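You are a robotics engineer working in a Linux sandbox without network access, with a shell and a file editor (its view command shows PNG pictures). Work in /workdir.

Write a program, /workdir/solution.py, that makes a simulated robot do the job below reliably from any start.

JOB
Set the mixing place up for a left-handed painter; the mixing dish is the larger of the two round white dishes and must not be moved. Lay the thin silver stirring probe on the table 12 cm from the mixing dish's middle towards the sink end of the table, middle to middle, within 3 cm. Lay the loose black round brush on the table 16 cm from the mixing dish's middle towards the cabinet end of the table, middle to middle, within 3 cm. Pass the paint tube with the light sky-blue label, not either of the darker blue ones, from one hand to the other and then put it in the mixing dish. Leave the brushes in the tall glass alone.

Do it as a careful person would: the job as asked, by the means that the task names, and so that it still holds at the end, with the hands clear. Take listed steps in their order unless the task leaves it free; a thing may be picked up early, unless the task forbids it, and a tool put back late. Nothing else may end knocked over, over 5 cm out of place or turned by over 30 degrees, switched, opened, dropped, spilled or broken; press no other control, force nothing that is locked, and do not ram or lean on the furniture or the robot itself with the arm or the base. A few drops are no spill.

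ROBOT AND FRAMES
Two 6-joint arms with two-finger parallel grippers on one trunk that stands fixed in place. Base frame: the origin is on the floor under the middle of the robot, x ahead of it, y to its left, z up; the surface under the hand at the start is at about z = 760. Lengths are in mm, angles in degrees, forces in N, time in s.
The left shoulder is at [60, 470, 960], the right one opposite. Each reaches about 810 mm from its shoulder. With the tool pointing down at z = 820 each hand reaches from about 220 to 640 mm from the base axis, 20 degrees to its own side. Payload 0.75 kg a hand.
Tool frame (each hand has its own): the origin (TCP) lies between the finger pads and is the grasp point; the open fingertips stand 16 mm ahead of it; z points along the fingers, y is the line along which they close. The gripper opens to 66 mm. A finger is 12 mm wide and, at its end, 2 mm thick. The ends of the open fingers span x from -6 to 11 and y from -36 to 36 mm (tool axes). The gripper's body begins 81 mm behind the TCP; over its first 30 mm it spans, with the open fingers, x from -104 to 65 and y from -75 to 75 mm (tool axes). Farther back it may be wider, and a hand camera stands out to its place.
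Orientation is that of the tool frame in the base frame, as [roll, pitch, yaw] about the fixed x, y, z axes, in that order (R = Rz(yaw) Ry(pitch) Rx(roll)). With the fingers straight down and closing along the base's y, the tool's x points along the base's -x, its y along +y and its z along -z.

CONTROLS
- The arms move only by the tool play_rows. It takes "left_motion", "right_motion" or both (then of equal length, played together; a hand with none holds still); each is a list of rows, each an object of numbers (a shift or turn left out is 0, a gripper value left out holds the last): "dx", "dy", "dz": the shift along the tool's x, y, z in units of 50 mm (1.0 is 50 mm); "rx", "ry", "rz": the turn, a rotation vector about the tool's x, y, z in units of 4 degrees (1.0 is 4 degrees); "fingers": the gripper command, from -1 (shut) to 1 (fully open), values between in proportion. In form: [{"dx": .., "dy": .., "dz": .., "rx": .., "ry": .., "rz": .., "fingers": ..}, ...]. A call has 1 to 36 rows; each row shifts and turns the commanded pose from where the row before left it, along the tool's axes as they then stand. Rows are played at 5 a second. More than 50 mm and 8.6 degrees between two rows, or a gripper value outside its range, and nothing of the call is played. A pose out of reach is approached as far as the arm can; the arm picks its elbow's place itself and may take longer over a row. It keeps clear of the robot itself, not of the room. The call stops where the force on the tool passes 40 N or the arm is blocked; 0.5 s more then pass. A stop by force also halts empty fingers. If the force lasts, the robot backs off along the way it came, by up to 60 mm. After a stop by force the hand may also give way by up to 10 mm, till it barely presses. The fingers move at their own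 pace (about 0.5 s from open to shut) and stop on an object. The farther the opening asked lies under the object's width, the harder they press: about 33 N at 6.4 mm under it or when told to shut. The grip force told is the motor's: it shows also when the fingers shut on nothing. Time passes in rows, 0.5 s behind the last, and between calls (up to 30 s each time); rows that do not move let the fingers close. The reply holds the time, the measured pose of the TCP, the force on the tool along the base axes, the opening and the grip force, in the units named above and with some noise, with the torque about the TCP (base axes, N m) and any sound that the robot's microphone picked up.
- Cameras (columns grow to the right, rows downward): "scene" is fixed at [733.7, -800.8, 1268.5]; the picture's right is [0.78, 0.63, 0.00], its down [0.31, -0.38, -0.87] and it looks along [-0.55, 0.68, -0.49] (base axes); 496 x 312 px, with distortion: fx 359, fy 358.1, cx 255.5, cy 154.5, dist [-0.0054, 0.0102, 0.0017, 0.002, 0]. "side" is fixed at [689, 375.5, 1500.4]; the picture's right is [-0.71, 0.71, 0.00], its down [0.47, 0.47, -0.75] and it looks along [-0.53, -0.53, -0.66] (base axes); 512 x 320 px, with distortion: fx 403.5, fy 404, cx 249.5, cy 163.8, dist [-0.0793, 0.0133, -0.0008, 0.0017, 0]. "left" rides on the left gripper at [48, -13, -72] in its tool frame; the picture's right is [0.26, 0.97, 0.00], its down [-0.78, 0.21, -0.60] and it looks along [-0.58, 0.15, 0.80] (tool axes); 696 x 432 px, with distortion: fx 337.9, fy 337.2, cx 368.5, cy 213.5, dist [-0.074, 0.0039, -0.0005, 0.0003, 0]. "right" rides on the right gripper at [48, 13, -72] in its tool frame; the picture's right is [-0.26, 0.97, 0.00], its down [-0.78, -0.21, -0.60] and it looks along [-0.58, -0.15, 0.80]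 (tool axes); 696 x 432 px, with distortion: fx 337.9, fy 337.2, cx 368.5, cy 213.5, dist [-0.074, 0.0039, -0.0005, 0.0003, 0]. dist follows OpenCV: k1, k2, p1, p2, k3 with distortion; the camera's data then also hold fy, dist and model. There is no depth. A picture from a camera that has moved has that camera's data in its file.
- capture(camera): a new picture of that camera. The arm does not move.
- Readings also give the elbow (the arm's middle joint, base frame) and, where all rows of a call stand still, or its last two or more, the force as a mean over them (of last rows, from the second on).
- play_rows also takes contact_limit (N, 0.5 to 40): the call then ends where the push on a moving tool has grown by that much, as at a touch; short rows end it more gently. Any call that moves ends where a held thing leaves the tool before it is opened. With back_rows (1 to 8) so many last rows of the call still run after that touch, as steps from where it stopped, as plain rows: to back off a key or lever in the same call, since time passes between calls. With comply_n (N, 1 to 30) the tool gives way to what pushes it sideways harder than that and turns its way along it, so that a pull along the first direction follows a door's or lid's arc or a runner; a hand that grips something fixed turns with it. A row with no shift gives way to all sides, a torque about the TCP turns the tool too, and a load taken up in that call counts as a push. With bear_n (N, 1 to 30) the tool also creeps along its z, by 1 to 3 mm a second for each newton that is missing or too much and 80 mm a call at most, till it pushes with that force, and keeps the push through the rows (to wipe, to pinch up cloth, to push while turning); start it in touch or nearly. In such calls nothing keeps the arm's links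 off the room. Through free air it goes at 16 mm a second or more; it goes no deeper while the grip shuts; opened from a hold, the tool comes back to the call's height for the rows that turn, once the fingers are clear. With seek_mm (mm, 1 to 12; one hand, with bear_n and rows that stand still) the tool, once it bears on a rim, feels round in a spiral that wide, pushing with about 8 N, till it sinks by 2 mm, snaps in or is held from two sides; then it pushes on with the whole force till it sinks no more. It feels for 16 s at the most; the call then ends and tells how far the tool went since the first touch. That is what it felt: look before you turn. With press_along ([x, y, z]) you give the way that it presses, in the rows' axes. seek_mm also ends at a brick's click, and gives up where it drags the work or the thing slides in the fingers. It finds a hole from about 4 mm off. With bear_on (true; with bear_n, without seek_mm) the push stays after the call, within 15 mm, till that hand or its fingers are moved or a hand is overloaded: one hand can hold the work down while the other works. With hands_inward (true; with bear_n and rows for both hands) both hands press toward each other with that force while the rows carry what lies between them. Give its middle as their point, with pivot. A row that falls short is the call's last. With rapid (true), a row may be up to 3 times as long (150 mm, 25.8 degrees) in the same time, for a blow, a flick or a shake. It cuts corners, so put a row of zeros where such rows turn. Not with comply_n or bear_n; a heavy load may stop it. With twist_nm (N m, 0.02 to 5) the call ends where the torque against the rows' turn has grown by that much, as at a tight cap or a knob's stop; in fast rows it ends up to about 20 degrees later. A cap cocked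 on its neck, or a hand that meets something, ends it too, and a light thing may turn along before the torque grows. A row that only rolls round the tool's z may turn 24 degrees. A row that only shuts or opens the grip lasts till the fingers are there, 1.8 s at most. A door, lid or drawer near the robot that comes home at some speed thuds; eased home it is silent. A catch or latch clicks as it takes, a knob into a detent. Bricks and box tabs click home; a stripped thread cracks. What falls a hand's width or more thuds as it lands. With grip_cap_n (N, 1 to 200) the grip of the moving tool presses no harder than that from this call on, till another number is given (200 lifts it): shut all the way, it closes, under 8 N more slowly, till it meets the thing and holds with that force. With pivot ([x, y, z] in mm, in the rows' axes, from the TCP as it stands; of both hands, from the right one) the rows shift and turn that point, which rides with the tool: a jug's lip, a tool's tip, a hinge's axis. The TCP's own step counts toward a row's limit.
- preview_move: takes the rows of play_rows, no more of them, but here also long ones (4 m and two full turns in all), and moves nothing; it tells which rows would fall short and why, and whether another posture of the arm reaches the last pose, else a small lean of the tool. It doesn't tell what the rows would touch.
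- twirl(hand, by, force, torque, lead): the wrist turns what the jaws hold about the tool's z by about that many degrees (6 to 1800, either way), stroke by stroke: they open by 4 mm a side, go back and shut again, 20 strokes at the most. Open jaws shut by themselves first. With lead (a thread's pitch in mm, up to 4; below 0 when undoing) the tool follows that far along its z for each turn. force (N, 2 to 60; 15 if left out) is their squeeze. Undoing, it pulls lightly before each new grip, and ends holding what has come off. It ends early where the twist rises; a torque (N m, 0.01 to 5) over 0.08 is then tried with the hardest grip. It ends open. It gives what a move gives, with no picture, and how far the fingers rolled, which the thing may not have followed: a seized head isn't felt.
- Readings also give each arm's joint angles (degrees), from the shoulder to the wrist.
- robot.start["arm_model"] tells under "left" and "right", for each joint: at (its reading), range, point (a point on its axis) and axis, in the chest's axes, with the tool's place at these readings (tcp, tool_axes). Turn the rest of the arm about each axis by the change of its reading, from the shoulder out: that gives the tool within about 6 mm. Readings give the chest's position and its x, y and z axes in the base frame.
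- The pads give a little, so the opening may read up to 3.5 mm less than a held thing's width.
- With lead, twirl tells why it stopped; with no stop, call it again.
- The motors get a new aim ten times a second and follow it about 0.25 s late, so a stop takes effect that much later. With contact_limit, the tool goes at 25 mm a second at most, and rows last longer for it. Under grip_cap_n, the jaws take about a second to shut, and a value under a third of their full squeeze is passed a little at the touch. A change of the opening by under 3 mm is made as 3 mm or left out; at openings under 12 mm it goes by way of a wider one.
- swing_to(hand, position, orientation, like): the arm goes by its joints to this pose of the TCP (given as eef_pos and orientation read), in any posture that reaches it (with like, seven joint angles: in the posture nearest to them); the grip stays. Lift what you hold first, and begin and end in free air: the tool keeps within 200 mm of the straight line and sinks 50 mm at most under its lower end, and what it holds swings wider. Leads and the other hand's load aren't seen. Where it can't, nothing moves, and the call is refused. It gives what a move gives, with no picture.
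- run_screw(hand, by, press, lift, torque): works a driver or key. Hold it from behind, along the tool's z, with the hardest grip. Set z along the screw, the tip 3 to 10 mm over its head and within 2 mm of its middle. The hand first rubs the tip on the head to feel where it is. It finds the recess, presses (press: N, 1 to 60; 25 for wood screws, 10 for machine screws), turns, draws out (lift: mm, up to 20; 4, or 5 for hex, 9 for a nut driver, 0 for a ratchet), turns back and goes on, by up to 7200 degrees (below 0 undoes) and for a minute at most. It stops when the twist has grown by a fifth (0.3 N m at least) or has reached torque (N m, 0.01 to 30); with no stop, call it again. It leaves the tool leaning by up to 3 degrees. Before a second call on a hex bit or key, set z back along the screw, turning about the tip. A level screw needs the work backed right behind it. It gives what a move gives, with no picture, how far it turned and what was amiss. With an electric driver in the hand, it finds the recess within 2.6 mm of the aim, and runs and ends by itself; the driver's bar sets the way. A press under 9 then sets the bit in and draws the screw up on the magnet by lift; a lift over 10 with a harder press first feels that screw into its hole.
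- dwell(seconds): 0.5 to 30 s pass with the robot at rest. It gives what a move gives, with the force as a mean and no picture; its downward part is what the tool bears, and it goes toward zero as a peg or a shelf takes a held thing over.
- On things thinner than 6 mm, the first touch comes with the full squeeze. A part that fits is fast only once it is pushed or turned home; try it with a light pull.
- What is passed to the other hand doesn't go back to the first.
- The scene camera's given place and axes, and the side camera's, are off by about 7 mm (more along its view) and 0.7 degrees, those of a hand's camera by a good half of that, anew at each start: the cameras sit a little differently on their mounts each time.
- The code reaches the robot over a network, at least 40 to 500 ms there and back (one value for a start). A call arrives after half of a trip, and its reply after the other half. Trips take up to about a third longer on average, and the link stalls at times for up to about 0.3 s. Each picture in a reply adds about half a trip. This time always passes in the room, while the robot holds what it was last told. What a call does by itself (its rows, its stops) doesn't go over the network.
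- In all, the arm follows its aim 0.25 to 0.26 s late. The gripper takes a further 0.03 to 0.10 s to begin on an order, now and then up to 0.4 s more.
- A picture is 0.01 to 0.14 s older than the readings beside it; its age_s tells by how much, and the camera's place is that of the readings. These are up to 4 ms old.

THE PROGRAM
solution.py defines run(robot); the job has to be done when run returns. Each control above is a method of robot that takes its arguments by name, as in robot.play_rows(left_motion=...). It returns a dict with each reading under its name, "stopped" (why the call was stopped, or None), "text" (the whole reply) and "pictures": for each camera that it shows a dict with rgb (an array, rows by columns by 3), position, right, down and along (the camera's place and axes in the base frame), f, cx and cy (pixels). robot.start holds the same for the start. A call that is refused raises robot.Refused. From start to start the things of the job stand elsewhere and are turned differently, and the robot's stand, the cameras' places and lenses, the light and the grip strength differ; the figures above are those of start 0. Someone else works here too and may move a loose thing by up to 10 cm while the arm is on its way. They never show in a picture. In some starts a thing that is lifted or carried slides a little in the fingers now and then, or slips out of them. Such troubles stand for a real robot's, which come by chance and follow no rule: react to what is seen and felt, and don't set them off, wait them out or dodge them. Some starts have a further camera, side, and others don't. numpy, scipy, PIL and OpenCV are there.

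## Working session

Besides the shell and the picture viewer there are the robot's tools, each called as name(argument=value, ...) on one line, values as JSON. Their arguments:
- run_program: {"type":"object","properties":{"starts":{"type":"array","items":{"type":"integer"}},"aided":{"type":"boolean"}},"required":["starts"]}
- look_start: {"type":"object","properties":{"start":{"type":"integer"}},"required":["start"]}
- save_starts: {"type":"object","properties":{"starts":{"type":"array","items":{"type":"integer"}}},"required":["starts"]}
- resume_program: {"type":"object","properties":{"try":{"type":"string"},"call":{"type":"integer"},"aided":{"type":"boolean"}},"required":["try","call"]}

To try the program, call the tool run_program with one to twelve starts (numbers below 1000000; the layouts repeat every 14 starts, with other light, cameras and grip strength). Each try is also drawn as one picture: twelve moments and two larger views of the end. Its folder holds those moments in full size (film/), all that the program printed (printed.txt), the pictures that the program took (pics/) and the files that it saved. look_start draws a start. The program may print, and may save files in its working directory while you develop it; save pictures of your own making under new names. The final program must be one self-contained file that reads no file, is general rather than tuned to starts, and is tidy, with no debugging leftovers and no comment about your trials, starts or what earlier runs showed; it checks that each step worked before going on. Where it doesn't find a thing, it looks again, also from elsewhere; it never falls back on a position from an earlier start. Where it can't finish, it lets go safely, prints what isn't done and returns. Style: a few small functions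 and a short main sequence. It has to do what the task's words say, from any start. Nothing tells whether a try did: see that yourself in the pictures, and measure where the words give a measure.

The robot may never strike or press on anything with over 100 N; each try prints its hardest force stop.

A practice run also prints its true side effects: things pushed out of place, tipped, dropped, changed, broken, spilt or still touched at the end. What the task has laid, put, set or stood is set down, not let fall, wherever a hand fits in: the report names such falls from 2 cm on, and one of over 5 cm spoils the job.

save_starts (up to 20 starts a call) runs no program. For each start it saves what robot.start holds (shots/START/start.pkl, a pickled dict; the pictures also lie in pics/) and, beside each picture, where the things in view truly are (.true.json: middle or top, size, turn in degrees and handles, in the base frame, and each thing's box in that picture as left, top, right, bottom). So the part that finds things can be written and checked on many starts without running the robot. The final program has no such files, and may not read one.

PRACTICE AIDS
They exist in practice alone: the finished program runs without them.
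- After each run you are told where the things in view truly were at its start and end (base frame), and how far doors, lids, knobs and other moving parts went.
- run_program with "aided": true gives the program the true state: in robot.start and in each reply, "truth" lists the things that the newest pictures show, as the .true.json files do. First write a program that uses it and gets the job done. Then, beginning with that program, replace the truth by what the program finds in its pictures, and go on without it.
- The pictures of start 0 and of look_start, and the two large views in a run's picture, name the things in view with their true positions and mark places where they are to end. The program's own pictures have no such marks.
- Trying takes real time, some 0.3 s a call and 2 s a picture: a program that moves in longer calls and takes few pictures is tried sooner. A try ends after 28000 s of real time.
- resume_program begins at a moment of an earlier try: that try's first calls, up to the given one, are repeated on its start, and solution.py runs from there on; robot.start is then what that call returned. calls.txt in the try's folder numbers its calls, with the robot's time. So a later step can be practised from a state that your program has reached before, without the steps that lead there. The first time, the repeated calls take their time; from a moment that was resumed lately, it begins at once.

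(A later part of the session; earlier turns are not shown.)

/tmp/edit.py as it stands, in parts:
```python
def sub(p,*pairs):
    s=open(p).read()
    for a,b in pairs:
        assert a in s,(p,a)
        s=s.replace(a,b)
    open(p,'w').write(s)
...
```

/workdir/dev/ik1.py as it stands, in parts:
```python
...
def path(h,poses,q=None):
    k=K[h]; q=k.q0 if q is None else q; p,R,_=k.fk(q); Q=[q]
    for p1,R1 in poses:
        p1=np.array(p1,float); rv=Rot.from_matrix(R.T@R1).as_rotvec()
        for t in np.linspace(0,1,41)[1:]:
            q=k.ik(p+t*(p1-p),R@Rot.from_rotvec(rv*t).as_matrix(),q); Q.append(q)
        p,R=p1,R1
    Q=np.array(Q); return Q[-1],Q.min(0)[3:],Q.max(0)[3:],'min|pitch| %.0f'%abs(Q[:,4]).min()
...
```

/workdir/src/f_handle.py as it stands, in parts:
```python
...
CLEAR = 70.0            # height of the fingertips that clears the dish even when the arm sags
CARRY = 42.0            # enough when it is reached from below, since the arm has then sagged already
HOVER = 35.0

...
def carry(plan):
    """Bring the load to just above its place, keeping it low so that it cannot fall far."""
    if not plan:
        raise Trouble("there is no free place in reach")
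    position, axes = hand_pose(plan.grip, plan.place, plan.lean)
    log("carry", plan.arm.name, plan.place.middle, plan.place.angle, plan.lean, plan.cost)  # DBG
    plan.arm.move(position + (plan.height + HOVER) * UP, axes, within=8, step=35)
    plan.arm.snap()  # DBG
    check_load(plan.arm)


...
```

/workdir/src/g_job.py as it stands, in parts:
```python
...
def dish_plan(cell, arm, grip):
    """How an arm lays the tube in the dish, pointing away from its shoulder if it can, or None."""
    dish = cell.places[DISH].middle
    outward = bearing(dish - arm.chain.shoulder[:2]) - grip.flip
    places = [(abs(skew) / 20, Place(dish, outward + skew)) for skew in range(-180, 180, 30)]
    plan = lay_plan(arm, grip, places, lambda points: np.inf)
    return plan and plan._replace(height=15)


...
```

View /workdir/view/sheet.png

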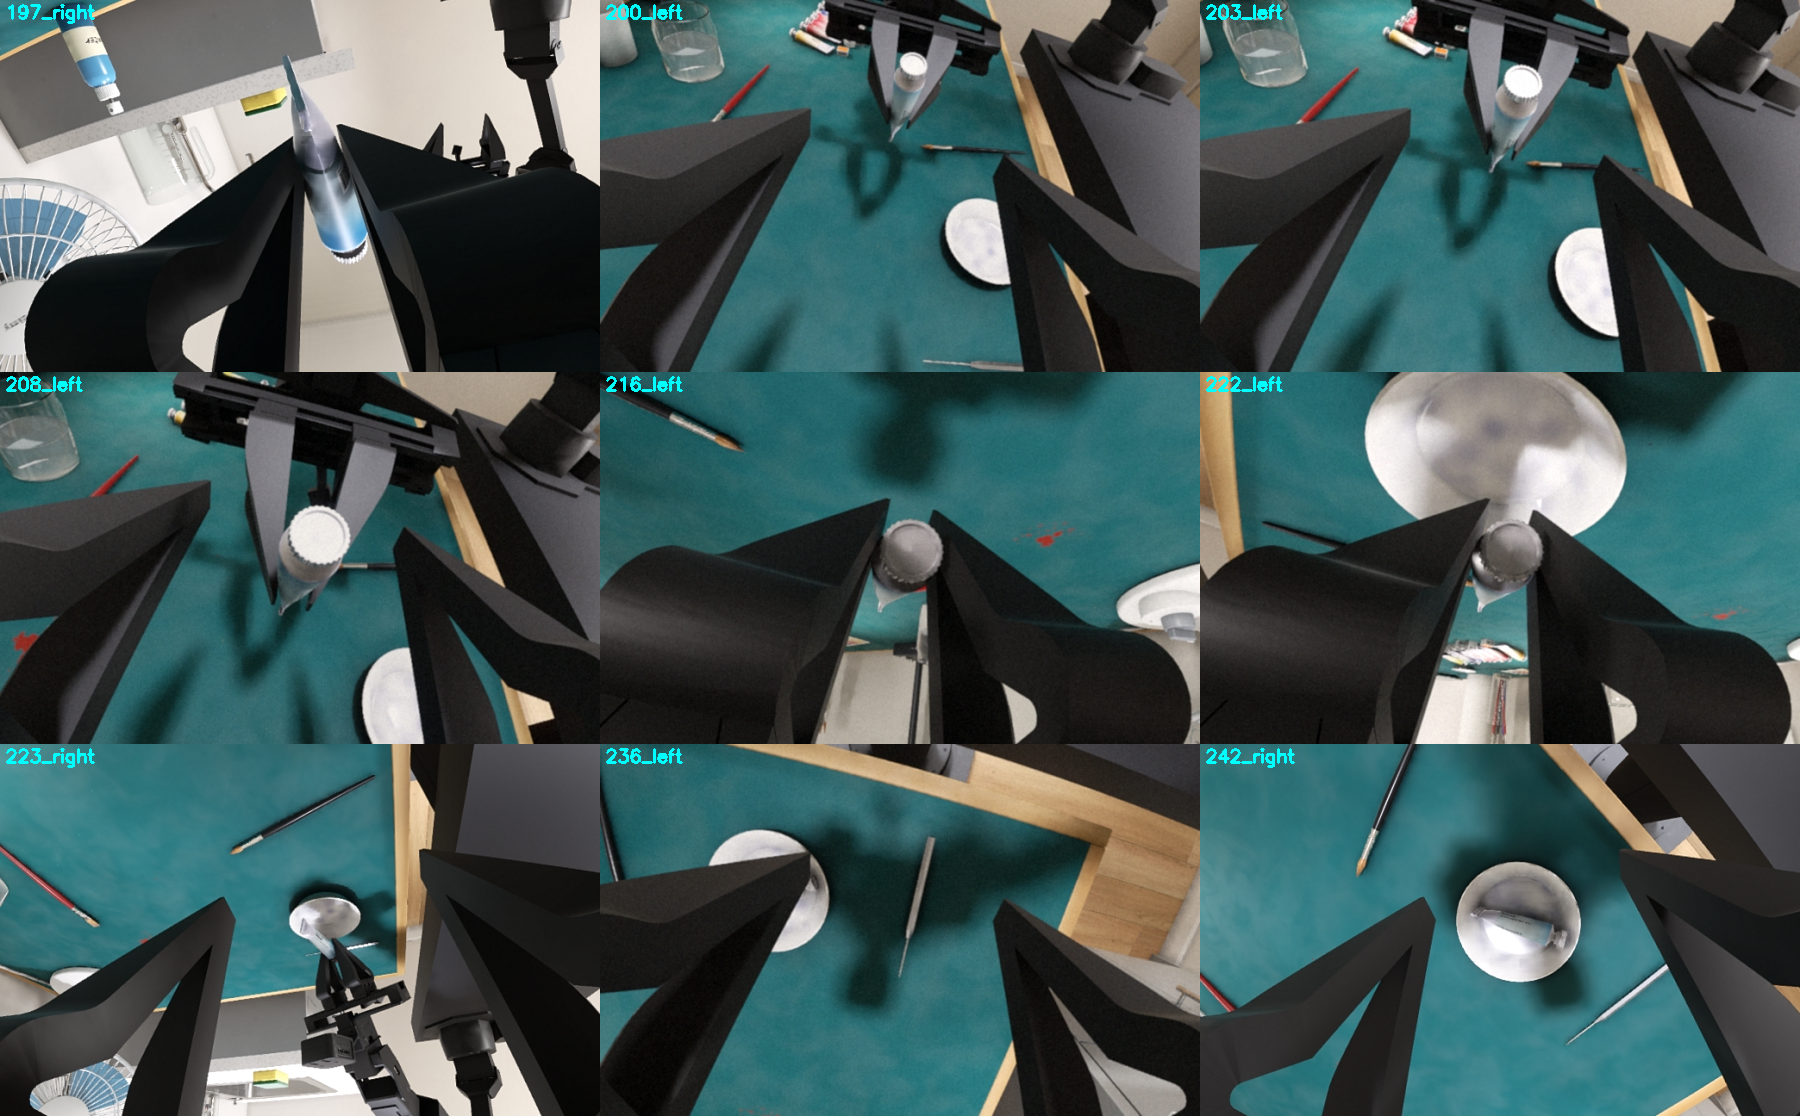

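```bash
cd /workdir; cat > /tmp/fix3.py <<'EOF'
import sys; sys.path.insert(0,'/tmp')
from edit import sub
sub('src/f_handle.py',("CARRY = 42.0 ","CARRY = 40.0 "),("HOVER = 35.0","HOVER = 30.0"),
('''    """Bring the load to just above its place, keeping it low so that it cannot fall far."""''','''    """Bring the load to just above its place, on a low way so that a slip is only a short fall."""'''))
sub('src/g_job.py',("plan._replace(height=15)","plan._replace(height=18)"))
EOF
python /tmp/fix3.py; ./build.sh final; diff /tmp/final_v2.py solution.py
```

```text
783,784c783,785
< CARRY = 70.0            # height of the fingertips on the way; clears the dish even when the arm sags
< HOVER = 33.0
---
> CLEAR = 70.0            # height of the fingertips that clears the dish even when the arm sags
> CARRY = 40.0            # enough when it is reached from below, since the arm has then sagged already
> HOVER = 30.0
933c934
<     """Bring the load to just above its place."""
---
>     """Bring the load to just above its place, on a low way so that a slip is only a short fall."""
937,939c938
<     plan.arm.rise(CARRY)
<     plan.arm.move(position + (CARRY + 5) * UP, axes, within=15, step=35)
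<     plan.arm.move(position + (plan.height + HOVER) * UP, axes, within=8, step=25)
---
>     plan.arm.move(position + (plan.height + HOVER) * UP, axes, within=8, step=35)
953c952
<     arm.rise(CARRY)
---
>     arm.rise(CLEAR)
972a972
>             arm.rise(CLEAR)
1037c1037
<     return plan and plan._replace(height=15)
---
>     return plan and plan._replace(height=18)
```

run_program(starts=[430,431,432,433,434,435,436,437,438,439,440,441], aided=false)

```text
start 430: the program ran to its end; ended at 231 s after 155 calls; force stops 0; side effects: none; picture: runs/029_start430/film.png
truly, at the start (base frame, mm): stirring probe middle [335.0, -187.0, 764.0], turned 0.0 degrees; painting table middle [600.0, -500.0, 380.0], turned -90.0 degrees; round brush middle [335.0, -280.0, 764.0], turned 0.0 degrees; cerulean blue tube middle [228.0, -332.0, 768.0], turned 47.0 degrees; mixing dish middle [315.0, 18.0, 773.0], turned -90.0 degrees; cerulean blue tube cap middle [201.0, -307.0, 770.0], turned 47.0 degrees; arylide yellow deep half pan middle [567.0, -383.0, 765.0], turned 4.0 degrees; mister button middle [695.0, 190.0, 871.0], slid to -0.0 (shut 0.0, open 6.0); mister pump head middle [695.0, 190.0, 813.0], turned -90.0 degrees; quinacridone gold half pan middle [548.0, -440.0, 765.0], turned 12.0 degrees; quinacridone burnt orange half pan middle [564.0, -425.0, 765.0], turned -56.0 degrees; quinacridone red half pan middle [566.0, -451.0, 765.0], turned -98.0 degrees; water mister middle [695.0, 190.0, 808.0], turned -90.0 degrees; naphthol red half pan middle [558.0, -470.0, 765.0], turned -92.0 degrees; arylide yellow deep tube middle [624.0, -387.0, 768.0], turned -105.0 degrees; sponge middle [570.0, 397.0, 926.0]
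truly, at the end (base frame, mm): stirring probe middle [313.0, 137.0, 763.0], turned 0.0 degrees; painting table middle [600.0, -500.0, 380.0], turned -90.0 degrees; round brush middle [315.0, -141.0, 764.0], turned 45.0 degrees; cerulean blue tube middle [318.0, 18.0, 777.0], turned -152.0 degrees; mixing dish middle [315.0, 18.0, 773.0], turned -90.0 degrees; sponge middle [570.0, 397.0, 926.0]; cerulean blue tube cap middle [300.0, 50.0, 778.0], turned -152.0 degrees; arylide yellow deep half pan middle [567.0, -383.0, 765.0], turned 4.0 degrees; quinacridone gold half pan middle [548.0, -440.0, 765.0], turned 12.0 degrees; quinacridone burnt orange half pan middle [564.0, -425.0, 765.0], turned -56.0 degrees; quinacridone red half pan middle [566.0, -451.0, 765.0], turned -98.0 degrees; naphthol red half pan middle [558.0, -470.0, 765.0], turned -92.0 degrees; arylide yellow deep tube middle [624.0, -387.0, 768.0], turned -105.0 degrees
truly, parts that move: mister button slides from 0 (shut) to 6 (open) mm: -0 at the start, -0 to -0 on the way, -0 at the end; fan speed dial turns from 0 (shut) to 120 (open) degrees: 0 at the start, 0 to 0 on the way, 0 at the end; fan vanes turns from 0 (shut) to 180 (open) degrees: 0 at the start, 0 to 0 on the way, 0 at the end
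The mixing place is set up.

start 431: the program ran to its end; ended at 262 s after 172 calls; force stops 0; side effects: none; picture: runs/029_start431/film.png
truly, at the start (base frame, mm): stirring probe middle [443.0, -167.0, 764.0], turned 0.0 degrees; painting table middle [600.0, -400.0, 380.0], turned -90.0 degrees; round brush middle [350.0, -217.0, 764.0], turned 0.0 degrees; cerulean blue tube middle [249.0, -298.0, 768.0], turned 35.0 degrees; mixing dish middle [435.0, 69.0, 773.0], turned -90.0 degrees; cerulean blue tube cap middle [227.0, -268.0, 770.0], turned 35.0 degrees; arylide yellow deep half pan middle [567.0, -283.0, 765.0], turned 4.0 degrees; quinacridone gold half pan middle [548.0, -340.0, 765.0], turned 12.0 degrees; quinacridone burnt orange half pan middle [564.0, -325.0, 765.0], turned -56.0 degrees; quinacridone red half pan middle [566.0, -351.0, 765.0], turned -98.0 degrees; naphthol red half pan middle [558.0, -370.0, 765.0], turned -92.0 degrees; arylide yellow deep tube middle [624.0, -287.0, 768.0], turned -105.0 degrees; quinacridone burnt orange tube middle [617.0, -328.0, 768.0], turned -97.0 degrees; quinacridone red tube middle [614.0, -350.0, 768.0], turned -97.0 degrees; ultramarine blue half pan middle [557.0, -418.0, 765.0], turned -84.0 degrees; naphthol red tube middle [612.0, -373.0, 768.0], turned -96.0 degrees
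truly, at the end (base frame, mm): stirring probe middle [431.0, 190.0, 763.0], turned 0.0 degrees; painting table middle [600.0, -400.0, 380.0], turned -90.0 degrees; round brush middle [436.0, -90.0, 764.0], turned 0.0 degrees; cerulean blue tube middle [436.0, 67.0, 777.0], turned -134.0 degrees; mixing dish middle [435.0, 69.0, 773.0], turned -90.0 degrees; sponge middle [570.0, 497.0, 926.0]; cerulean blue tube cap middle [410.0, 93.0, 776.0], turned -134.0 degrees; mister button middle [695.0, 290.0, 871.0], slid to -0.0 (shut 0.0, open 6.0); mister pump head middle [695.0, 290.0, 813.0], turned -90.0 degrees; quinacridone gold half pan middle [548.0, -340.0, 765.0], turned 12.0 degrees; quinacridone burnt orange half pan middle [564.0, -325.0, 765.0], turned -56.0 degrees; arylide yellow deep half pan middle [567.0, -283.0, 765.0], turned 4.0 degrees; naphthol red half pan middle [558.0, -370.0, 765.0], turned -92.0 degrees; quinacridone red half pan middle [566.0, -351.0, 765.0], turned -98.0 degrees; water mister middle [695.0, 290.0, 808.0], turned -90.0 degrees; alizarin crimson half pan middle [558.0, -391.0, 765.0], turned -91.0 degrees
truly, parts that move: mister button slides from 0 (shut) to 6 (open) mm: -0 at the start, -0 to -0 on the way, -0 at the end; palette tin lid turns from 0 (shut) to 182 (open) degrees: 182 at the start, 182 to 182 on the way, 182 at the end; fan speed dial turns from 0 (shut) to 120 (open) degrees: 0 at the start, 0 to 0 on the way, 0 at the end
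stirring probe: the fingers missed the stirring probe
The mixing place is set up.

start 432: the program ran to its end; ended at 251 s after 155 calls; force stops 0; side effects: none; picture: runs/029_start432/film.png
truly, at the start (base frame, mm): stirring probe middle [422.0, -149.0, 764.0], turned 0.0 degrees; painting table middle [600.0, -450.0, 380.0], turned -90.0 degrees; round brush middle [315.0, -251.0, 764.0], turned 0.0 degrees; cerulean blue tube middle [287.0, -193.0, 768.0], turned 157.0 degrees; mixing dish middle [418.0, 53.0, 773.0], turned -90.0 degrees; cerulean blue tube cap middle [272.0, -228.0, 770.0], turned 157.0 degrees; arylide yellow deep half pan middle [567.0, -333.0, 765.0], turned 4.0 degrees; quinacridone gold half pan middle [548.0, -390.0, 765.0], turned 12.0 degrees; quinacridone burnt orange half pan middle [564.0, -375.0, 765.0], turned -56.0 degrees; quinacridone red half pan middle [566.0, -401.0, 765.0], turned -98.0 degrees; naphthol red half pan middle [558.0, -420.0, 765.0], turned -92.0 degrees; arylide yellow deep tube middle [624.0, -337.0, 768.0], turned -105.0 degrees; quinacridone burnt orange tube middle [617.0, -378.0, 768.0], turned -97.0 degrees; quinacridone red tube middle [614.0, -400.0, 768.0], turned -97.0 degrees; flat brush middle [666.0, -150.0, 764.0], turned 88.0 degrees; arylide yellow deep tube cap middle [660.0, -346.0, 771.0], turned -105.0 degrees
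truly, at the end (base frame, mm): stirring probe middle [416.0, 178.0, 763.0], turned 0.0 degrees; painting table middle [600.0, -450.0, 380.0], turned -90.0 degrees; round brush middle [418.0, -107.0, 764.0], turned 0.0 degrees; cerulean blue tube middle [422.0, 51.0, 776.0], turned -138.0 degrees; mixing dish middle [418.0, 53.0, 773.0], turned -90.0 degrees; sponge middle [570.0, 447.0, 926.0]; cerulean blue tube cap middle [397.0, 79.0, 773.0], turned -138.0 degrees; arylide yellow deep half pan middle [567.0, -333.0, 765.0], turned 4.0 degrees; quinacridone gold half pan middle [548.0, -390.0, 765.0], turned 12.0 degrees; mister button middle [695.0, 240.0, 871.0], slid to -0.0 (shut 0.0, open 6.0); quinacridone burnt orange half pan middle [564.0, -375.0, 765.0], turned -56.0 degrees; mister pump head middle [695.0, 240.0, 813.0], turned -90.0 degrees; quinacridone red half pan middle [566.0, -401.0, 765.0], turned -98.0 degrees; naphthol red half pan middle [558.0, -420.0, 765.0], turned -92.0 degrees; alizarin crimson half pan middle [558.0, -441.0, 765.0], turned -91.0 degrees; water mister middle [695.0, 240.0, 808.0], turned -90.0 degrees
truly, parts that move: mister button slides from 0 (shut) to 6 (open) mm: -0 at the start, -0 to -0 on the way, -0 at the end; fan vanes turns from 0 (shut) to 180 (open) degrees: 0 at the start, 0 to 0 on the way, 0 at the end
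The mixing place is set up.

start 433: the program ran to its end; ended at 232 s after 158 calls; force stops 0; side effects: none; picture: runs/029_start433/film.png
truly, at the start (base frame, mm): stirring probe middle [397.0, -260.0, 764.0], turned 0.0 degrees; painting table middle [650.0, -500.0, 380.0], turned -90.0 degrees; round brush middle [330.0, -523.0, 764.0], turned 0.0 degrees; cerulean blue tube middle [484.0, -254.0, 768.0], turned -14.0 degrees; mixing dish middle [468.0, -2.0, 773.0], turned -90.0 degrees; cerulean blue tube cap middle [493.0, -218.0, 770.0], turned -14.0 degrees; mister button middle [745.0, 190.0, 871.0], slid to -0.0 (shut 0.0, open 6.0); mister pump head middle [745.0, 190.0, 813.0], turned -90.0 degrees
truly, at the end (base frame, mm): stirring probe middle [468.0, 122.0, 763.0], turned 179.0 degrees; painting table middle [650.0, -500.0, 380.0], turned -90.0 degrees; round brush middle [463.0, -165.0, 764.0], turned -1.0 degrees; cerulean blue tube middle [471.0, -3.0, 782.0], turned -99.0 degrees; mixing dish middle [469.0, -3.0, 773.0], turned -90.0 degrees; sponge middle [620.0, 397.0, 926.0]; arylide yellow deep half pan middle [617.0, -383.0, 765.0], turned 4.0 degrees; quinacridone gold half pan middle [598.0, -440.0, 765.0], turned 12.0 degrees; quinacridone burnt orange half pan middle [614.0, -425.0, 765.0], turned -56.0 degrees; quinacridone red half pan middle [616.0, -451.0, 765.0], turned -98.0 degrees; cerulean blue tube cap middle [446.0, 24.0, 776.0], turned -99.0 degrees; naphthol red half pan middle [608.0, -470.0, 765.0], turned -92.0 degrees; mister button middle [745.0, 190.0, 871.0], slid to -0.0 (shut 0.0, open 6.0); alizarin crimson half pan middle [608.0, -491.0, 765.0], turned -91.0 degrees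; arylide yellow deep tube middle [674.0, -387.0, 768.0], turned -105.0 degrees; mister pump head middle [745.0, 190.0, 813.0], turned -90.0 degrees
truly, parts that move: mister button slides from 0 (shut) to 6 (open) mm: -0 at the start, -0 to -0 on the way, -0 at the end
The mixing place is set up.

start 434: the program ran to its end; ended at 242 s after 154 calls; force stops 0; side effects: none; picture: runs/029_start434/film.png
truly, at the start (base frame, mm): stirring probe middle [365.0, -151.0, 764.0], turned 0.0 degrees; painting table middle [600.0, -500.0, 380.0], turned -90.0 degrees; round brush middle [334.0, -480.0, 764.0], turned 0.0 degrees; cerulean blue tube middle [479.0, -298.0, 768.0], turned -102.0 degrees; mixing dish middle [326.0, -37.0, 773.0], turned -90.0 degrees; cerulean blue tube cap middle [515.0, -306.0, 770.0], turned -102.0 degrees; quinacridone gold half pan middle [548.0, -440.0, 765.0], turned 12.0 degrees; quinacridone burnt orange half pan middle [564.0, -425.0, 765.0], turned -56.0 degrees; naphthol red half pan middle [558.0, -470.0, 765.0], turned -92.0 degrees; arylide yellow deep half pan middle [567.0, -383.0, 765.0], turned 4.0 degrees; quinacridone red half pan middle [566.0, -451.0, 765.0], turned -98.0 degrees; alizarin crimson half pan middle [558.0, -491.0, 765.0], turned -91.0 degrees; ultramarine blue half pan middle [557.0, -518.0, 765.0], turned -84.0 degrees; french ultramarine half pan middle [553.0, -542.0, 765.0], turned -84.0 degrees; quinacridone gold tube middle [534.0, -594.0, 766.0], turned 3.0 degrees; sap green half pan middle [555.0, -562.0, 765.0], turned -92.0 degrees
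truly, at the end (base frame, mm): stirring probe middle [323.0, 78.0, 763.0], turned 2.0 degrees; painting table middle [600.0, -500.0, 380.0], turned -90.0 degrees; round brush middle [329.0, -196.0, 764.0], turned -14.0 degrees; cerulean blue tube middle [329.0, -39.0, 776.0], turned -151.0 degrees; mixing dish middle [326.0, -37.0, 773.0], turned -90.0 degrees; sponge middle [570.0, 397.0, 926.0]; arylide yellow deep half pan middle [567.0, -383.0, 765.0], turned 4.0 degrees; quinacridone gold half pan middle [548.0, -440.0, 765.0], turned 12.0 degrees; cerulean blue tube cap middle [311.0, -7.0, 774.0], turned -151.0 degrees; quinacridone burnt orange half pan middle [564.0, -425.0, 765.0], turned -56.0 degrees; quinacridone red half pan middle [566.0, -451.0, 765.0], turned -98.0 degrees; naphthol red half pan middle [558.0, -470.0, 765.0], turned -92.0 degrees; alizarin crimson half pan middle [558.0, -491.0, 765.0], turned -91.0 degrees; ultramarine blue half pan middle [557.0, -518.0, 765.0], turned -84.0 degrees; arylide yellow deep tube middle [624.0, -387.0, 768.0], turned -105.0 degrees; quinacridone burnt orange tube middle [617.0, -428.0, 768.0], turned -97.0 degrees
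truly, parts that move: mister button slides from 0 (shut) to 6 (open) mm: -0 at the start, -0 to -0 on the way, -0 at the end; fan speed dial turns from 0 (shut) to 120 (open) degrees: 0 at the start, 0 to 0 on the way, 0 at the end; fan vanes turns from 0 (shut) to 180 (open) degrees: 0 at the start, 0 to 0 on the way, 0 at the end
The mixing place is set up.

start 435: the program ran to its end; ended at 269 s after 158 calls; force stops 0; side effects: none; picture: runs/029_start435/film.png
truly, at the start (base frame, mm): stirring probe middle [423.0, -211.0, 764.0], turned 0.0 degrees; painting table middle [600.0, -450.0, 380.0], turned -90.0 degrees; round brush middle [431.0, -389.0, 764.0], turned 0.0 degrees; cerulean blue tube middle [406.0, -281.0, 768.0], turned 106.0 degrees; mixing dish middle [429.0, -56.0, 773.0], turned -90.0 degrees; cerulean blue tube cap middle [370.0, -291.0, 770.0], turned 106.0 degrees; quinacridone gold half pan middle [548.0, -390.0, 765.0], turned 12.0 degrees; naphthol red half pan middle [558.0, -420.0, 765.0], turned -92.0 degrees; quinacridone burnt orange half pan middle [564.0, -375.0, 765.0], turned -55.0 degrees; alizarin crimson half pan middle [558.0, -441.0, 765.0], turned -91.0 degrees; quinacridone red half pan middle [566.0, -400.0, 765.0], turned -98.0 degrees; arylide yellow deep half pan middle [567.0, -333.0, 765.0], turned 4.0 degrees; ultramarine blue half pan middle [557.0, -468.0, 765.0], turned -84.0 degrees; french ultramarine half pan middle [553.0, -492.0, 765.0], turned -84.0 degrees; quinacridone gold tube middle [534.0, -544.0, 766.0], turned 3.0 degrees; sap green half pan middle [555.0, -512.0, 765.0], turned -92.0 degrees
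truly, at the end (base frame, mm): stirring probe middle [427.0, 67.0, 763.0], turned 0.0 degrees; painting table middle [600.0, -450.0, 380.0], turned -90.0 degrees; round brush middle [426.0, -217.0, 764.0], turned 1.0 degrees; cerulean blue tube middle [429.0, -54.0, 776.0], turned -147.0 degrees; mixing dish middle [429.0, -56.0, 773.0], turned -90.0 degrees; quinacridone gold half pan middle [548.0, -390.0, 765.0], turned 12.0 degrees; arylide yellow deep half pan middle [567.0, -333.0, 765.0], turned 4.0 degrees; quinacridone burnt orange half pan middle [564.0, -375.0, 765.0], turned -55.0 degrees; sponge middle [570.0, 447.0, 926.0]; quinacridone red half pan middle [566.0, -400.0, 765.0], turned -98.0 degrees; naphthol red half pan middle [558.0, -420.0, 765.0], turned -92.0 degrees; alizarin crimson half pan middle [558.0, -441.0, 765.0], turned -91.0 degrees; ultramarine blue half pan middle [557.0, -468.0, 765.0], turned -84.0 degrees; quinacridone burnt orange tube middle [617.0, -378.0, 768.0], turned -97.0 degrees; arylide yellow deep tube middle [624.0, -336.0, 768.0], turned -105.0 degrees; french ultramarine half pan middle [553.0, -492.0, 765.0], turned -84.0 degrees
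truly, parts that move: mister button slides from 0 (shut) to 6 (open) mm: -0 at the start, -0 to -0 on the way, -0 at the end
stirring probe: the stirring probe is no longer where it was
The mixing place is set up.

start 436: the program ran to its end; ended at 307 s after 155 calls; force stops 0; side effects: none; picture: runs/029_start436/film.png
truly, at the start (base frame, mm): stirring probe middle [506.0, -148.0, 764.0], turned 0.0 degrees; painting table middle [600.0, -500.0, 380.0], turned -90.0 degrees; round brush middle [384.0, -376.0, 764.0], turned 0.0 degrees; cerulean blue tube middle [390.0, -284.0, 768.0], turned -30.0 degrees; mixing dish middle [321.0, 8.0, 773.0], turned -90.0 degrees; cerulean blue tube cap middle [409.0, -252.0, 770.0], turned -30.0 degrees; mister button middle [695.0, 190.0, 871.0], slid to -0.0 (shut 0.0, open 6.0); mister pump head middle [695.0, 190.0, 813.0], turned -90.0 degrees; sponge middle [570.0, 397.0, 926.0]; water mister middle [695.0, 190.0, 808.0], turned -90.0 degrees; arylide yellow deep half pan middle [567.0, -383.0, 765.0], turned 4.0 degrees; quinacridone gold half pan middle [548.0, -440.0, 765.0], turned 12.0 degrees; quinacridone burnt orange half pan middle [564.0, -425.0, 765.0], turned -56.0 degrees; quinacridone red half pan middle [566.0, -451.0, 765.0], turned -98.0 degrees
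truly, at the end (base frame, mm): stirring probe middle [321.0, 128.0, 763.0], turned 0.0 degrees; painting table middle [600.0, -500.0, 380.0], turned -90.0 degrees; round brush middle [321.0, -151.0, 764.0], turned -30.0 degrees; cerulean blue tube middle [324.0, 6.0, 776.0], turned -151.0 degrees; mixing dish middle [321.0, 8.0, 773.0], turned -90.0 degrees; sponge middle [570.0, 397.0, 926.0]; cerulean blue tube cap middle [306.0, 39.0, 775.0], turned -151.0 degrees; arylide yellow deep half pan middle [567.0, -383.0, 765.0], turned 4.0 degrees; quinacridone gold half pan middle [548.0, -440.0, 765.0], turned 12.0 degrees; quinacridone burnt orange half pan middle [564.0, -425.0, 765.0], turned -56.0 degrees; quinacridone red half pan middle [566.0, -451.0, 765.0], turned -98.0 degrees; naphthol red half pan middle [558.0, -470.0, 765.0], turned -92.0 degrees; alizarin crimson half pan middle [558.0, -491.0, 765.0], turned -91.0 degrees; arylide yellow deep tube middle [624.0, -387.0, 768.0], turned -105.0 degrees; ultramarine blue half pan middle [557.0, -518.0, 765.0], turned -84.0 degrees; quinacridone burnt orange tube middle [617.0, -428.0, 768.0], turned -97.0 degrees
truly, parts that move: mister button slides from 0 (shut) to 6 (open) mm: -0 at the start, -0 to -0 on the way, -0 at the end
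The mixing place is set up.

start 437: the program ran to its end; ended at 269 s after 155 calls; force stops 0; side effects: none; picture: runs/029_start437/film.png
truly, at the start (base frame, mm): stirring probe middle [468.0, -179.0, 764.0], turned 0.0 degrees; painting table middle [650.0, -550.0, 380.0], turned -90.0 degrees; round brush middle [425.0, -472.0, 764.0], turned 0.0 degrees; cerulean blue tube middle [401.0, -543.0, 768.0], turned -156.0 degrees; mixing dish middle [416.0, -44.0, 773.0], turned -90.0 degrees; cerulean blue tube cap middle [416.0, -577.0, 770.0], turned -156.0 degrees; quinacridone gold half pan middle [598.0, -490.0, 765.0], turned 12.0 degrees; arylide yellow deep half pan middle [617.0, -433.0, 765.0], turned 4.0 degrees; quinacridone burnt orange half pan middle [614.0, -475.0, 765.0], turned -56.0 degrees; quinacridone red half pan middle [616.0, -501.0, 765.0], turned -98.0 degrees; naphthol red half pan middle [608.0, -520.0, 765.0], turned -92.0 degrees; alizarin crimson half pan middle [608.0, -541.0, 765.0], turned -91.0 degrees; ultramarine blue half pan middle [607.0, -568.0, 765.0], turned -84.0 degrees; quinacridone burnt orange tube middle [667.0, -478.0, 768.0], turned -97.0 degrees; arylide yellow deep tube middle [674.0, -437.0, 768.0], turned -105.0 degrees; quinacridone red tube middle [664.0, -500.0, 768.0], turned -97.0 degrees
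truly, at the end (base frame, mm): stirring probe middle [416.0, 82.0, 763.0], turned -180.0 degrees; painting table middle [650.0, -550.0, 380.0], turned -90.0 degrees; round brush middle [413.0, -204.0, 764.0], turned 1.0 degrees; cerulean blue tube middle [421.0, -44.0, 780.0], turned -95.0 degrees; mixing dish middle [419.0, -47.0, 773.0], turned -90.0 degrees; sponge middle [620.0, 347.0, 926.0]; arylide yellow deep half pan middle [617.0, -433.0, 765.0], turned 4.0 degrees; quinacridone gold half pan middle [598.0, -490.0, 765.0], turned 12.0 degrees; quinacridone burnt orange half pan middle [614.0, -475.0, 765.0], turned -56.0 degrees; cerulean blue tube cap middle [401.0, -13.0, 782.0], turned -95.0 degrees; quinacridone red half pan middle [616.0, -501.0, 765.0], turned -98.0 degrees; naphthol red half pan middle [608.0, -520.0, 765.0], turned -92.0 degrees; arylide yellow deep tube middle [674.0, -437.0, 768.0], turned -105.0 degrees; alizarin crimson half pan middle [608.0, -541.0, 765.0], turned -91.0 degrees; quinacridone burnt orange tube middle [667.0, -478.0, 768.0], turned -97.0 degrees; quinacridone red tube middle [664.0, -500.0, 768.0], turned -97.0 degrees
truly, parts that move: mister button slides from 0 (shut) to 6 (open) mm: -0 at the start, -0 to -0 on the way, -0 at the end
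The mixing place is set up.

start 438: the program ran to its end; ended at 240 s after 153 calls; force stops 0; side effects: none; picture: runs/029_start438/film.png
truly, at the start (base frame, mm): stirring probe middle [411.0, -276.0, 764.0], turned 0.0 degrees; painting table middle [600.0, -500.0, 380.0], turned -90.0 degrees; round brush middle [372.0, -516.0, 764.0], turned 0.0 degrees; cerulean blue tube middle [375.0, -444.0, 768.0], turned 176.0 degrees; mixing dish middle [476.0, 36.0, 773.0], turned -90.0 degrees; cerulean blue tube cap middle [372.0, -481.0, 770.0], turned 176.0 degrees; arylide yellow deep half pan middle [567.0, -383.0, 765.0], turned 4.0 degrees; quinacridone gold half pan middle [548.0, -440.0, 765.0], turned 12.0 degrees; mister button middle [695.0, 190.0, 871.0], slid to -0.0 (shut 0.0, open 6.0); quinacridone burnt orange half pan middle [564.0, -425.0, 765.0], turned -55.0 degrees; mister pump head middle [695.0, 190.0, 813.0], turned -90.0 degrees; quinacridone red half pan middle [566.0, -450.0, 765.0], turned -98.0 degrees; naphthol red half pan middle [558.0, -470.0, 765.0], turned -92.0 degrees; alizarin crimson half pan middle [558.0, -491.0, 765.0], turned -91.0 degrees; arylide yellow deep tube middle [624.0, -386.0, 768.0], turned -105.0 degrees; sponge middle [570.0, 397.0, 926.0]
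truly, at the end (base frame, mm): stirring probe middle [476.0, 158.0, 763.0], turned 0.0 degrees; painting table middle [600.0, -500.0, 380.0], turned -90.0 degrees; round brush middle [472.0, -125.0, 764.0], turned 0.0 degrees; cerulean blue tube middle [477.0, 37.0, 780.0], turned -139.0 degrees; mixing dish middle [476.0, 36.0, 773.0], turned -90.0 degrees; sponge middle [570.0, 397.0, 926.0]; mister button middle [695.0, 190.0, 871.0], slid to -0.0 (shut 0.0, open 6.0); cerulean blue tube cap middle [447.0, 61.0, 781.0], turned -139.0 degrees; mister pump head middle [695.0, 190.0, 813.0], turned -90.0 degrees; arylide yellow deep half pan middle [567.0, -383.0, 765.0], turned 4.0 degrees; quinacridone gold half pan middle [548.0, -440.0, 765.0], turned 12.0 degrees; quinacridone burnt orange half pan middle [564.0, -425.0, 765.0], turned -55.0 degrees; water mister middle [695.0, 190.0, 808.0], turned -90.0 degrees; quinacridone red half pan middle [566.0, -450.0, 765.0], turned -98.0 degrees; arylide yellow deep tube middle [624.0, -386.0, 768.0], turned -105.0 degrees; naphthol red half pan middle [558.0, -470.0, 765.0], turned -92.0 degrees
truly, parts that move: mister button slides from 0 (shut) to 6 (open) mm: -0 at the start, -0 to -0 on the way, -0 at the end; fan speed dial turns from 0 (shut) to 120 (open) degrees: 0 at the start, 0 to 0 on the way, 0 at the end
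The mixing place is set up.

start 439: the program ran to its end; ended at 282 s after 149 calls; force stops 0; side effects: none; picture: runs/029_start439/film.png
truly, at the start (base frame, mm): stirring probe middle [464.0, -267.0, 763.0], turned 1.0 degrees; painting table middle [650.0, -550.0, 380.0], turned -90.0 degrees; round brush middle [450.0, -429.0, 764.0], turned 0.0 degrees; cerulean blue tube middle [455.0, -318.0, 768.0], turned -12.0 degrees; mixing dish middle [411.0, -99.0, 773.0], turned -90.0 degrees; cerulean blue tube cap middle [463.0, -282.0, 770.0], turned -12.0 degrees; arylide yellow deep half pan middle [617.0, -433.0, 765.0], turned 4.0 degrees; quinacridone gold half pan middle [598.0, -490.0, 765.0], turned 12.0 degrees; quinacridone burnt orange half pan middle [614.0, -475.0, 765.0], turned -55.0 degrees; quinacridone red half pan middle [616.0, -500.0, 765.0], turned -98.0 degrees; naphthol red half pan middle [608.0, -520.0, 765.0], turned -92.0 degrees; alizarin crimson half pan middle [608.0, -541.0, 765.0], turned -91.0 degrees; arylide yellow deep tube middle [674.0, -436.0, 768.0], turned -105.0 degrees; ultramarine blue half pan middle [607.0, -568.0, 765.0], turned -84.0 degrees; quinacridone burnt orange tube middle [667.0, -478.0, 768.0], turned -97.0 degrees; quinacridone red tube middle [664.0, -500.0, 768.0], turned -97.0 degrees
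truly, at the end (base frame, mm): stirring probe middle [410.0, 23.0, 763.0], turned -1.0 degrees; painting table middle [650.0, -550.0, 380.0], turned -90.0 degrees; round brush middle [412.0, -259.0, 764.0], turned 15.0 degrees; cerulean blue tube middle [421.0, -109.0, 780.0], turned -147.0 degrees; mixing dish middle [411.0, -99.0, 773.0], turned -90.0 degrees; sponge middle [620.0, 347.0, 926.0]; arylide yellow deep half pan middle [617.0, -433.0, 765.0], turned 4.0 degrees; quinacridone gold half pan middle [598.0, -490.0, 765.0], turned 12.0 degrees; quinacridone burnt orange half pan middle [614.0, -475.0, 765.0], turned -55.0 degrees; quinacridone red half pan middle [616.0, -500.0, 765.0], turned -98.0 degrees; naphthol red half pan middle [608.0, -520.0, 765.0], turned -92.0 degrees; cerulean blue tube cap middle [401.0, -78.0, 773.0], turned -147.0 degrees; alizarin crimson half pan middle [608.0, -541.0, 765.0], turned -91.0 degrees; arylide yellow deep tube middle [674.0, -436.0, 768.0], turned -105.0 degrees; ultramarine blue half pan middle [607.0, -568.0, 765.0], turned -84.0 degrees; quinacridone burnt orange tube middle [667.0, -478.0, 768.0], turned -97.0 degrees
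truly, parts that move: mister button slides from 0 (shut) to 6 (open) mm: -0 at the start, -0 to -0 on the way, -0 at the end
The mixing place is set up.

start 440: the program ran to its end; ended at 270 s after 156 calls; force stops 0; side effects: none; picture: runs/029_start440/film.png
truly, at the start (base frame, mm): stirring probe middle [379.0, -201.0, 764.0], turned 0.0 degrees; painting table middle [600.0, -500.0, 380.0], turned -90.0 degrees; round brush middle [363.0, -330.0, 764.0], turned 0.0 degrees; cerulean blue tube middle [450.0, -258.0, 768.0], turned -112.0 degrees; mixing dish middle [365.0, 30.0, 773.0], turned -90.0 degrees; cerulean blue tube cap middle [485.0, -272.0, 770.0], turned -112.0 degrees; mister button middle [695.0, 190.0, 871.0], slid to -0.0 (shut 0.0, open 6.0); mister pump head middle [695.0, 190.0, 813.0], turned -90.0 degrees; sponge middle [570.0, 397.0, 926.0]; arylide yellow deep half pan middle [567.0, -383.0, 765.0], turned 4.0 degrees; water mister middle [695.0, 190.0, 808.0], turned -90.0 degrees; quinacridone gold half pan middle [548.0, -440.0, 765.0], turned 12.0 degrees; quinacridone burnt orange half pan middle [564.0, -425.0, 765.0], turned -56.0 degrees; quinacridone red half pan middle [566.0, -451.0, 765.0], turned -98.0 degrees; flat brush middle [666.0, -200.0, 764.0], turned 88.0 degrees; arylide yellow deep tube middle [624.0, -387.0, 768.0], turned -105.0 degrees
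truly, at the end (base frame, mm): stirring probe middle [362.0, 150.0, 763.0], turned 0.0 degrees; painting table middle [600.0, -500.0, 380.0], turned -90.0 degrees; round brush middle [361.0, -129.0, 764.0], turned 0.0 degrees; cerulean blue tube middle [367.0, 26.0, 776.0], turned -144.0 degrees; mixing dish middle [365.0, 30.0, 773.0], turned -90.0 degrees; sponge middle [570.0, 397.0, 926.0]; cerulean blue tube cap middle [344.0, 56.0, 773.0], turned -144.0 degrees; arylide yellow deep half pan middle [567.0, -383.0, 765.0], turned 4.0 degrees; quinacridone gold half pan middle [548.0, -440.0, 765.0], turned 12.0 degrees; quinacridone burnt orange half pan middle [564.0, -425.0, 765.0], turned -56.0 degrees; quinacridone red half pan middle [566.0, -451.0, 765.0], turned -98.0 degrees; naphthol red half pan middle [558.0, -470.0, 765.0], turned -92.0 degrees; alizarin crimson half pan middle [558.0, -491.0, 765.0], turned -91.0 degrees; mister pump head middle [695.0, 190.0, 813.0], turned -90.0 degrees; arylide yellow deep tube middle [624.0, -387.0, 768.0], turned -105.0 degrees; quinacridone burnt orange tube middle [617.0, -428.0, 768.0], turned -97.0 degrees
truly, parts that move: mister button slides from 0 (shut) to 6 (open) mm: -0 at the start, -0 to -0 on the way, -0 at the end; fan speed dial turns from 0 (shut) to 120 (open) degrees: 0 at the start, 0 to 0 on the way, 0 at the end; fan vanes turns from 0 (shut) to 180 (open) degrees: 0 at the start, 0 to 0 on the way, 0 at the end
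The mixing place is set up.

start 441: the program ran to its end; ended at 241 s after 151 calls; force stops 0; side effects: none; picture: runs/029_start441/film.png
truly, at the start (base frame, mm): stirring probe middle [475.0, -252.0, 764.0], turned 0.0 degrees; painting table middle [650.0, -550.0, 380.0], turned -90.0 degrees; round brush middle [355.0, -450.0, 764.0], turned 0.0 degrees; cerulean blue tube middle [259.0, -383.0, 768.0], turned 79.0 degrees; mixing dish middle [464.0, -80.0, 773.0], turned -90.0 degrees; cerulean blue tube cap middle [223.0, -375.0, 770.0], turned 79.0 degrees; quinacridone gold half pan middle [598.0, -490.0, 765.0], turned 12.0 degrees; quinacridone burnt orange half pan middle [614.0, -475.0, 765.0], turned -56.0 degrees; arylide yellow deep half pan middle [617.0, -433.0, 765.0], turned 4.0 degrees; naphthol red half pan middle [608.0, -520.0, 765.0], turned -92.0 degrees; quinacridone red half pan middle [616.0, -501.0, 765.0], turned -98.0 degrees; alizarin crimson half pan middle [608.0, -541.0, 765.0], turned -91.0 degrees; ultramarine blue half pan middle [607.0, -568.0, 765.0], turned -84.0 degrees; french ultramarine half pan middle [603.0, -592.0, 765.0], turned -84.0 degrees; quinacridone gold tube middle [584.0, -644.0, 766.0], turned 3.0 degrees; sap green half pan middle [605.0, -612.0, 765.0], turned -92.0 degrees
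truly, at the end (base frame, mm): stirring probe middle [462.0, 42.0, 763.0], turned 0.0 degrees; painting table middle [650.0, -550.0, 380.0], turned -90.0 degrees; round brush middle [464.0, -243.0, 764.0], turned 0.0 degrees; cerulean blue tube middle [467.0, -81.0, 777.0], turned -144.0 degrees; mixing dish middle [464.0, -80.0, 773.0], turned -90.0 degrees; sponge middle [620.0, 347.0, 926.0]; arylide yellow deep half pan middle [617.0, -433.0, 765.0], turned 4.0 degrees; quinacridone gold half pan middle [598.0, -490.0, 765.0], turned 12.0 degrees; quinacridone burnt orange half pan middle [614.0, -475.0, 765.0], turned -56.0 degrees; quinacridone red half pan middle [616.0, -501.0, 765.0], turned -98.0 degrees; naphthol red half pan middle [608.0, -520.0, 765.0], turned -92.0 degrees; arylide yellow deep tube middle [674.0, -437.0, 768.0], turned -105.0 degrees; alizarin crimson half pan middle [608.0, -541.0, 765.0], turned -91.0 degrees; quinacridone burnt orange tube middle [667.0, -478.0, 768.0], turned -97.0 degrees; quinacridone red tube middle [664.0, -500.0, 768.0], turned -97.0 degrees; naphthol red tube middle [662.0, -523.0, 768.0], turned -96.0 degrees
truly, parts that move: mister button slides from 0 (shut) to 6 (open) mm: -0 at the start, -0 to -0 on the way, -0 at the end
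The mixing place is set up.
```

```bash
cd /workdir && ls -la solution.py && wc -l solution.py && python3 -m py_compile solution.py && echo compiled && grep -nE "open\(|np\.load|imread|imwrite|pickle|truth|\.save\(" solution.py; ls; ls -dt */* | head -30
```

```text
-rw-r--r-- 1 agent agent 55008 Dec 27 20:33 solution.py
1160 solution.py
compiled
610:    def open(self, gap):
888:        arm.open(0)
908:    arm.open(thing.opening)
911:    arm.open(0)
949:    arm.open(min(arm.gap() + 12, OPEN))
953:    arm.open(OPEN)
1078:        taker.open(0)
1083:        leaving.open(OPEN)
__pycache__
build.sh
dev
pics
runs
shots
solution.py
src
src_021
start0
view
__pycache__/solution.cpython-313.pyc
runs/029_start435
runs/029_start431
runs/029_start440
runs/029_start436
runs/029_start432
runs/029_start437
runs/029_start439
runs/029_start434
runs/029_start430
runs/029_start438
runs/029_start441
runs/029_start433
src/g_job.py
src/f_handle.py
view/sheet.png
runs/028_start429
runs/028_start425
runs/028_start428
runs/028_start420
runs/028_start423
runs/028_start426
runs/028_start424
runs/028_start427
dev/clearance.py
view/droop.png
runs/027_start417
runs/027_start420
runs/027_start415
runs/027_start413
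```

```bash
cd /workdir && ls -la runs/029_start437 runs/029_start437/film runs/029_start439 && for s in 431 433 435 437 439; do echo "== $s"; cat runs/029_start$s/printed.txt | tail -20; done
```

```text
runs/029_start437:
total 1464
drwxr-xr-x   4 agent agent    4096 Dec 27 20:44 .
drwxr-xr-x 159 agent agent    4096 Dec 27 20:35 ..
-rw-r--r--   1 agent agent    3185 Jan  1  1970 calls.txt
drwxr-xr-x   2 agent agent    4096 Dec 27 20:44 film
-rw-r--r--   1 agent agent 1414152 Jan  1  1970 film.png
drwxr-xr-x   2 agent agent    4096 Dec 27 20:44 pics
-rw-r--r--   1 agent agent      28 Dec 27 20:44 printed.txt
-rw-r--r--   1 agent agent   55008 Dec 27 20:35 solution.py

runs/029_start437/film:
total 2436
drwxr-xr-x 2 agent agent   4096 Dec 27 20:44 .
drwxr-xr-x 4 agent agent   4096 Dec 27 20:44 ..
-rw-r--r-- 1 agent agent 214557 Jan  1  1970 00_0s.png
-rw-r--r-- 1 agent agent 209172 Jan  1  1970 01_18s.png
-rw-r--r-- 1 agent agent 213178 Jan  1  1970 02_46s.png
-rw-r--r-- 1 agent agent 195977 Jan  1  1970 03_65s.png
-rw-r--r-- 1 agent agent 204012 Jan  1  1970 04_83s.png
-rw-r--r-- 1 agent agent 199225 Jan  1  1970 05_101s.png
-rw-r--r-- 1 agent agent 203071 Jan  1  1970 06_115s.png
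-rw-r--r-- 1 agent agent 202997 Jan  1  1970 07_138s.png
-rw-r--r-- 1 agent agent 203273 Jan  1  1970 08_164s.png
-rw-r--r-- 1 agent agent 203777 Jan  1  1970 09_194s.png
-rw-r--r-- 1 agent agent 202449 Jan  1  1970 10_234s.png
-rw-r--r-- 1 agent agent 212637 Jan  1  1970 11_269s.png

runs/029_start439:
total 1612
drwxr-xr-x   4 agent agent    4096 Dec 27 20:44 .
drwxr-xr-x 159 agent agent    4096 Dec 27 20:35 ..
-rw-r--r--   1 agent agent    3058 Jan  1  1970 calls.txt
drwxr-xr-x   2 agent agent    4096 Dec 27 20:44 film
-rw-r--r--   1 agent agent 1565442 Jan  1  1970 film.png
drwxr-xr-x   2 agent agent    4096 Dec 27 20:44 pics
-rw-r--r--   1 agent agent      28 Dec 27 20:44 printed.txt
-rw-r--r--   1 agent agent   55008 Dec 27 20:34 solution.py
== 431
stirring probe: the fingers missed the stirring probe
The mixing place is set up.
== 433
The mixing place is set up.
== 435
stirring probe: the stirring probe is no longer where it was
The mixing place is set up.
== 437
The mixing place is set up.
== 439
The mixing place is set up.
```

```bash
cd /workdir && for d in runs/029_start*; do cmp solution.py $d/solution.py && echo "$d same"; done
```

```text
runs/029_start430 same
runs/029_start431 same
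runs/029_start432 same
runs/029_start433 same
runs/029_start434 same
runs/029_start435 same
runs/029_start436 same
runs/029_start437 same
runs/029_start438 same
runs/029_start439 same
runs/029_start440 same
runs/029_start441 same
```

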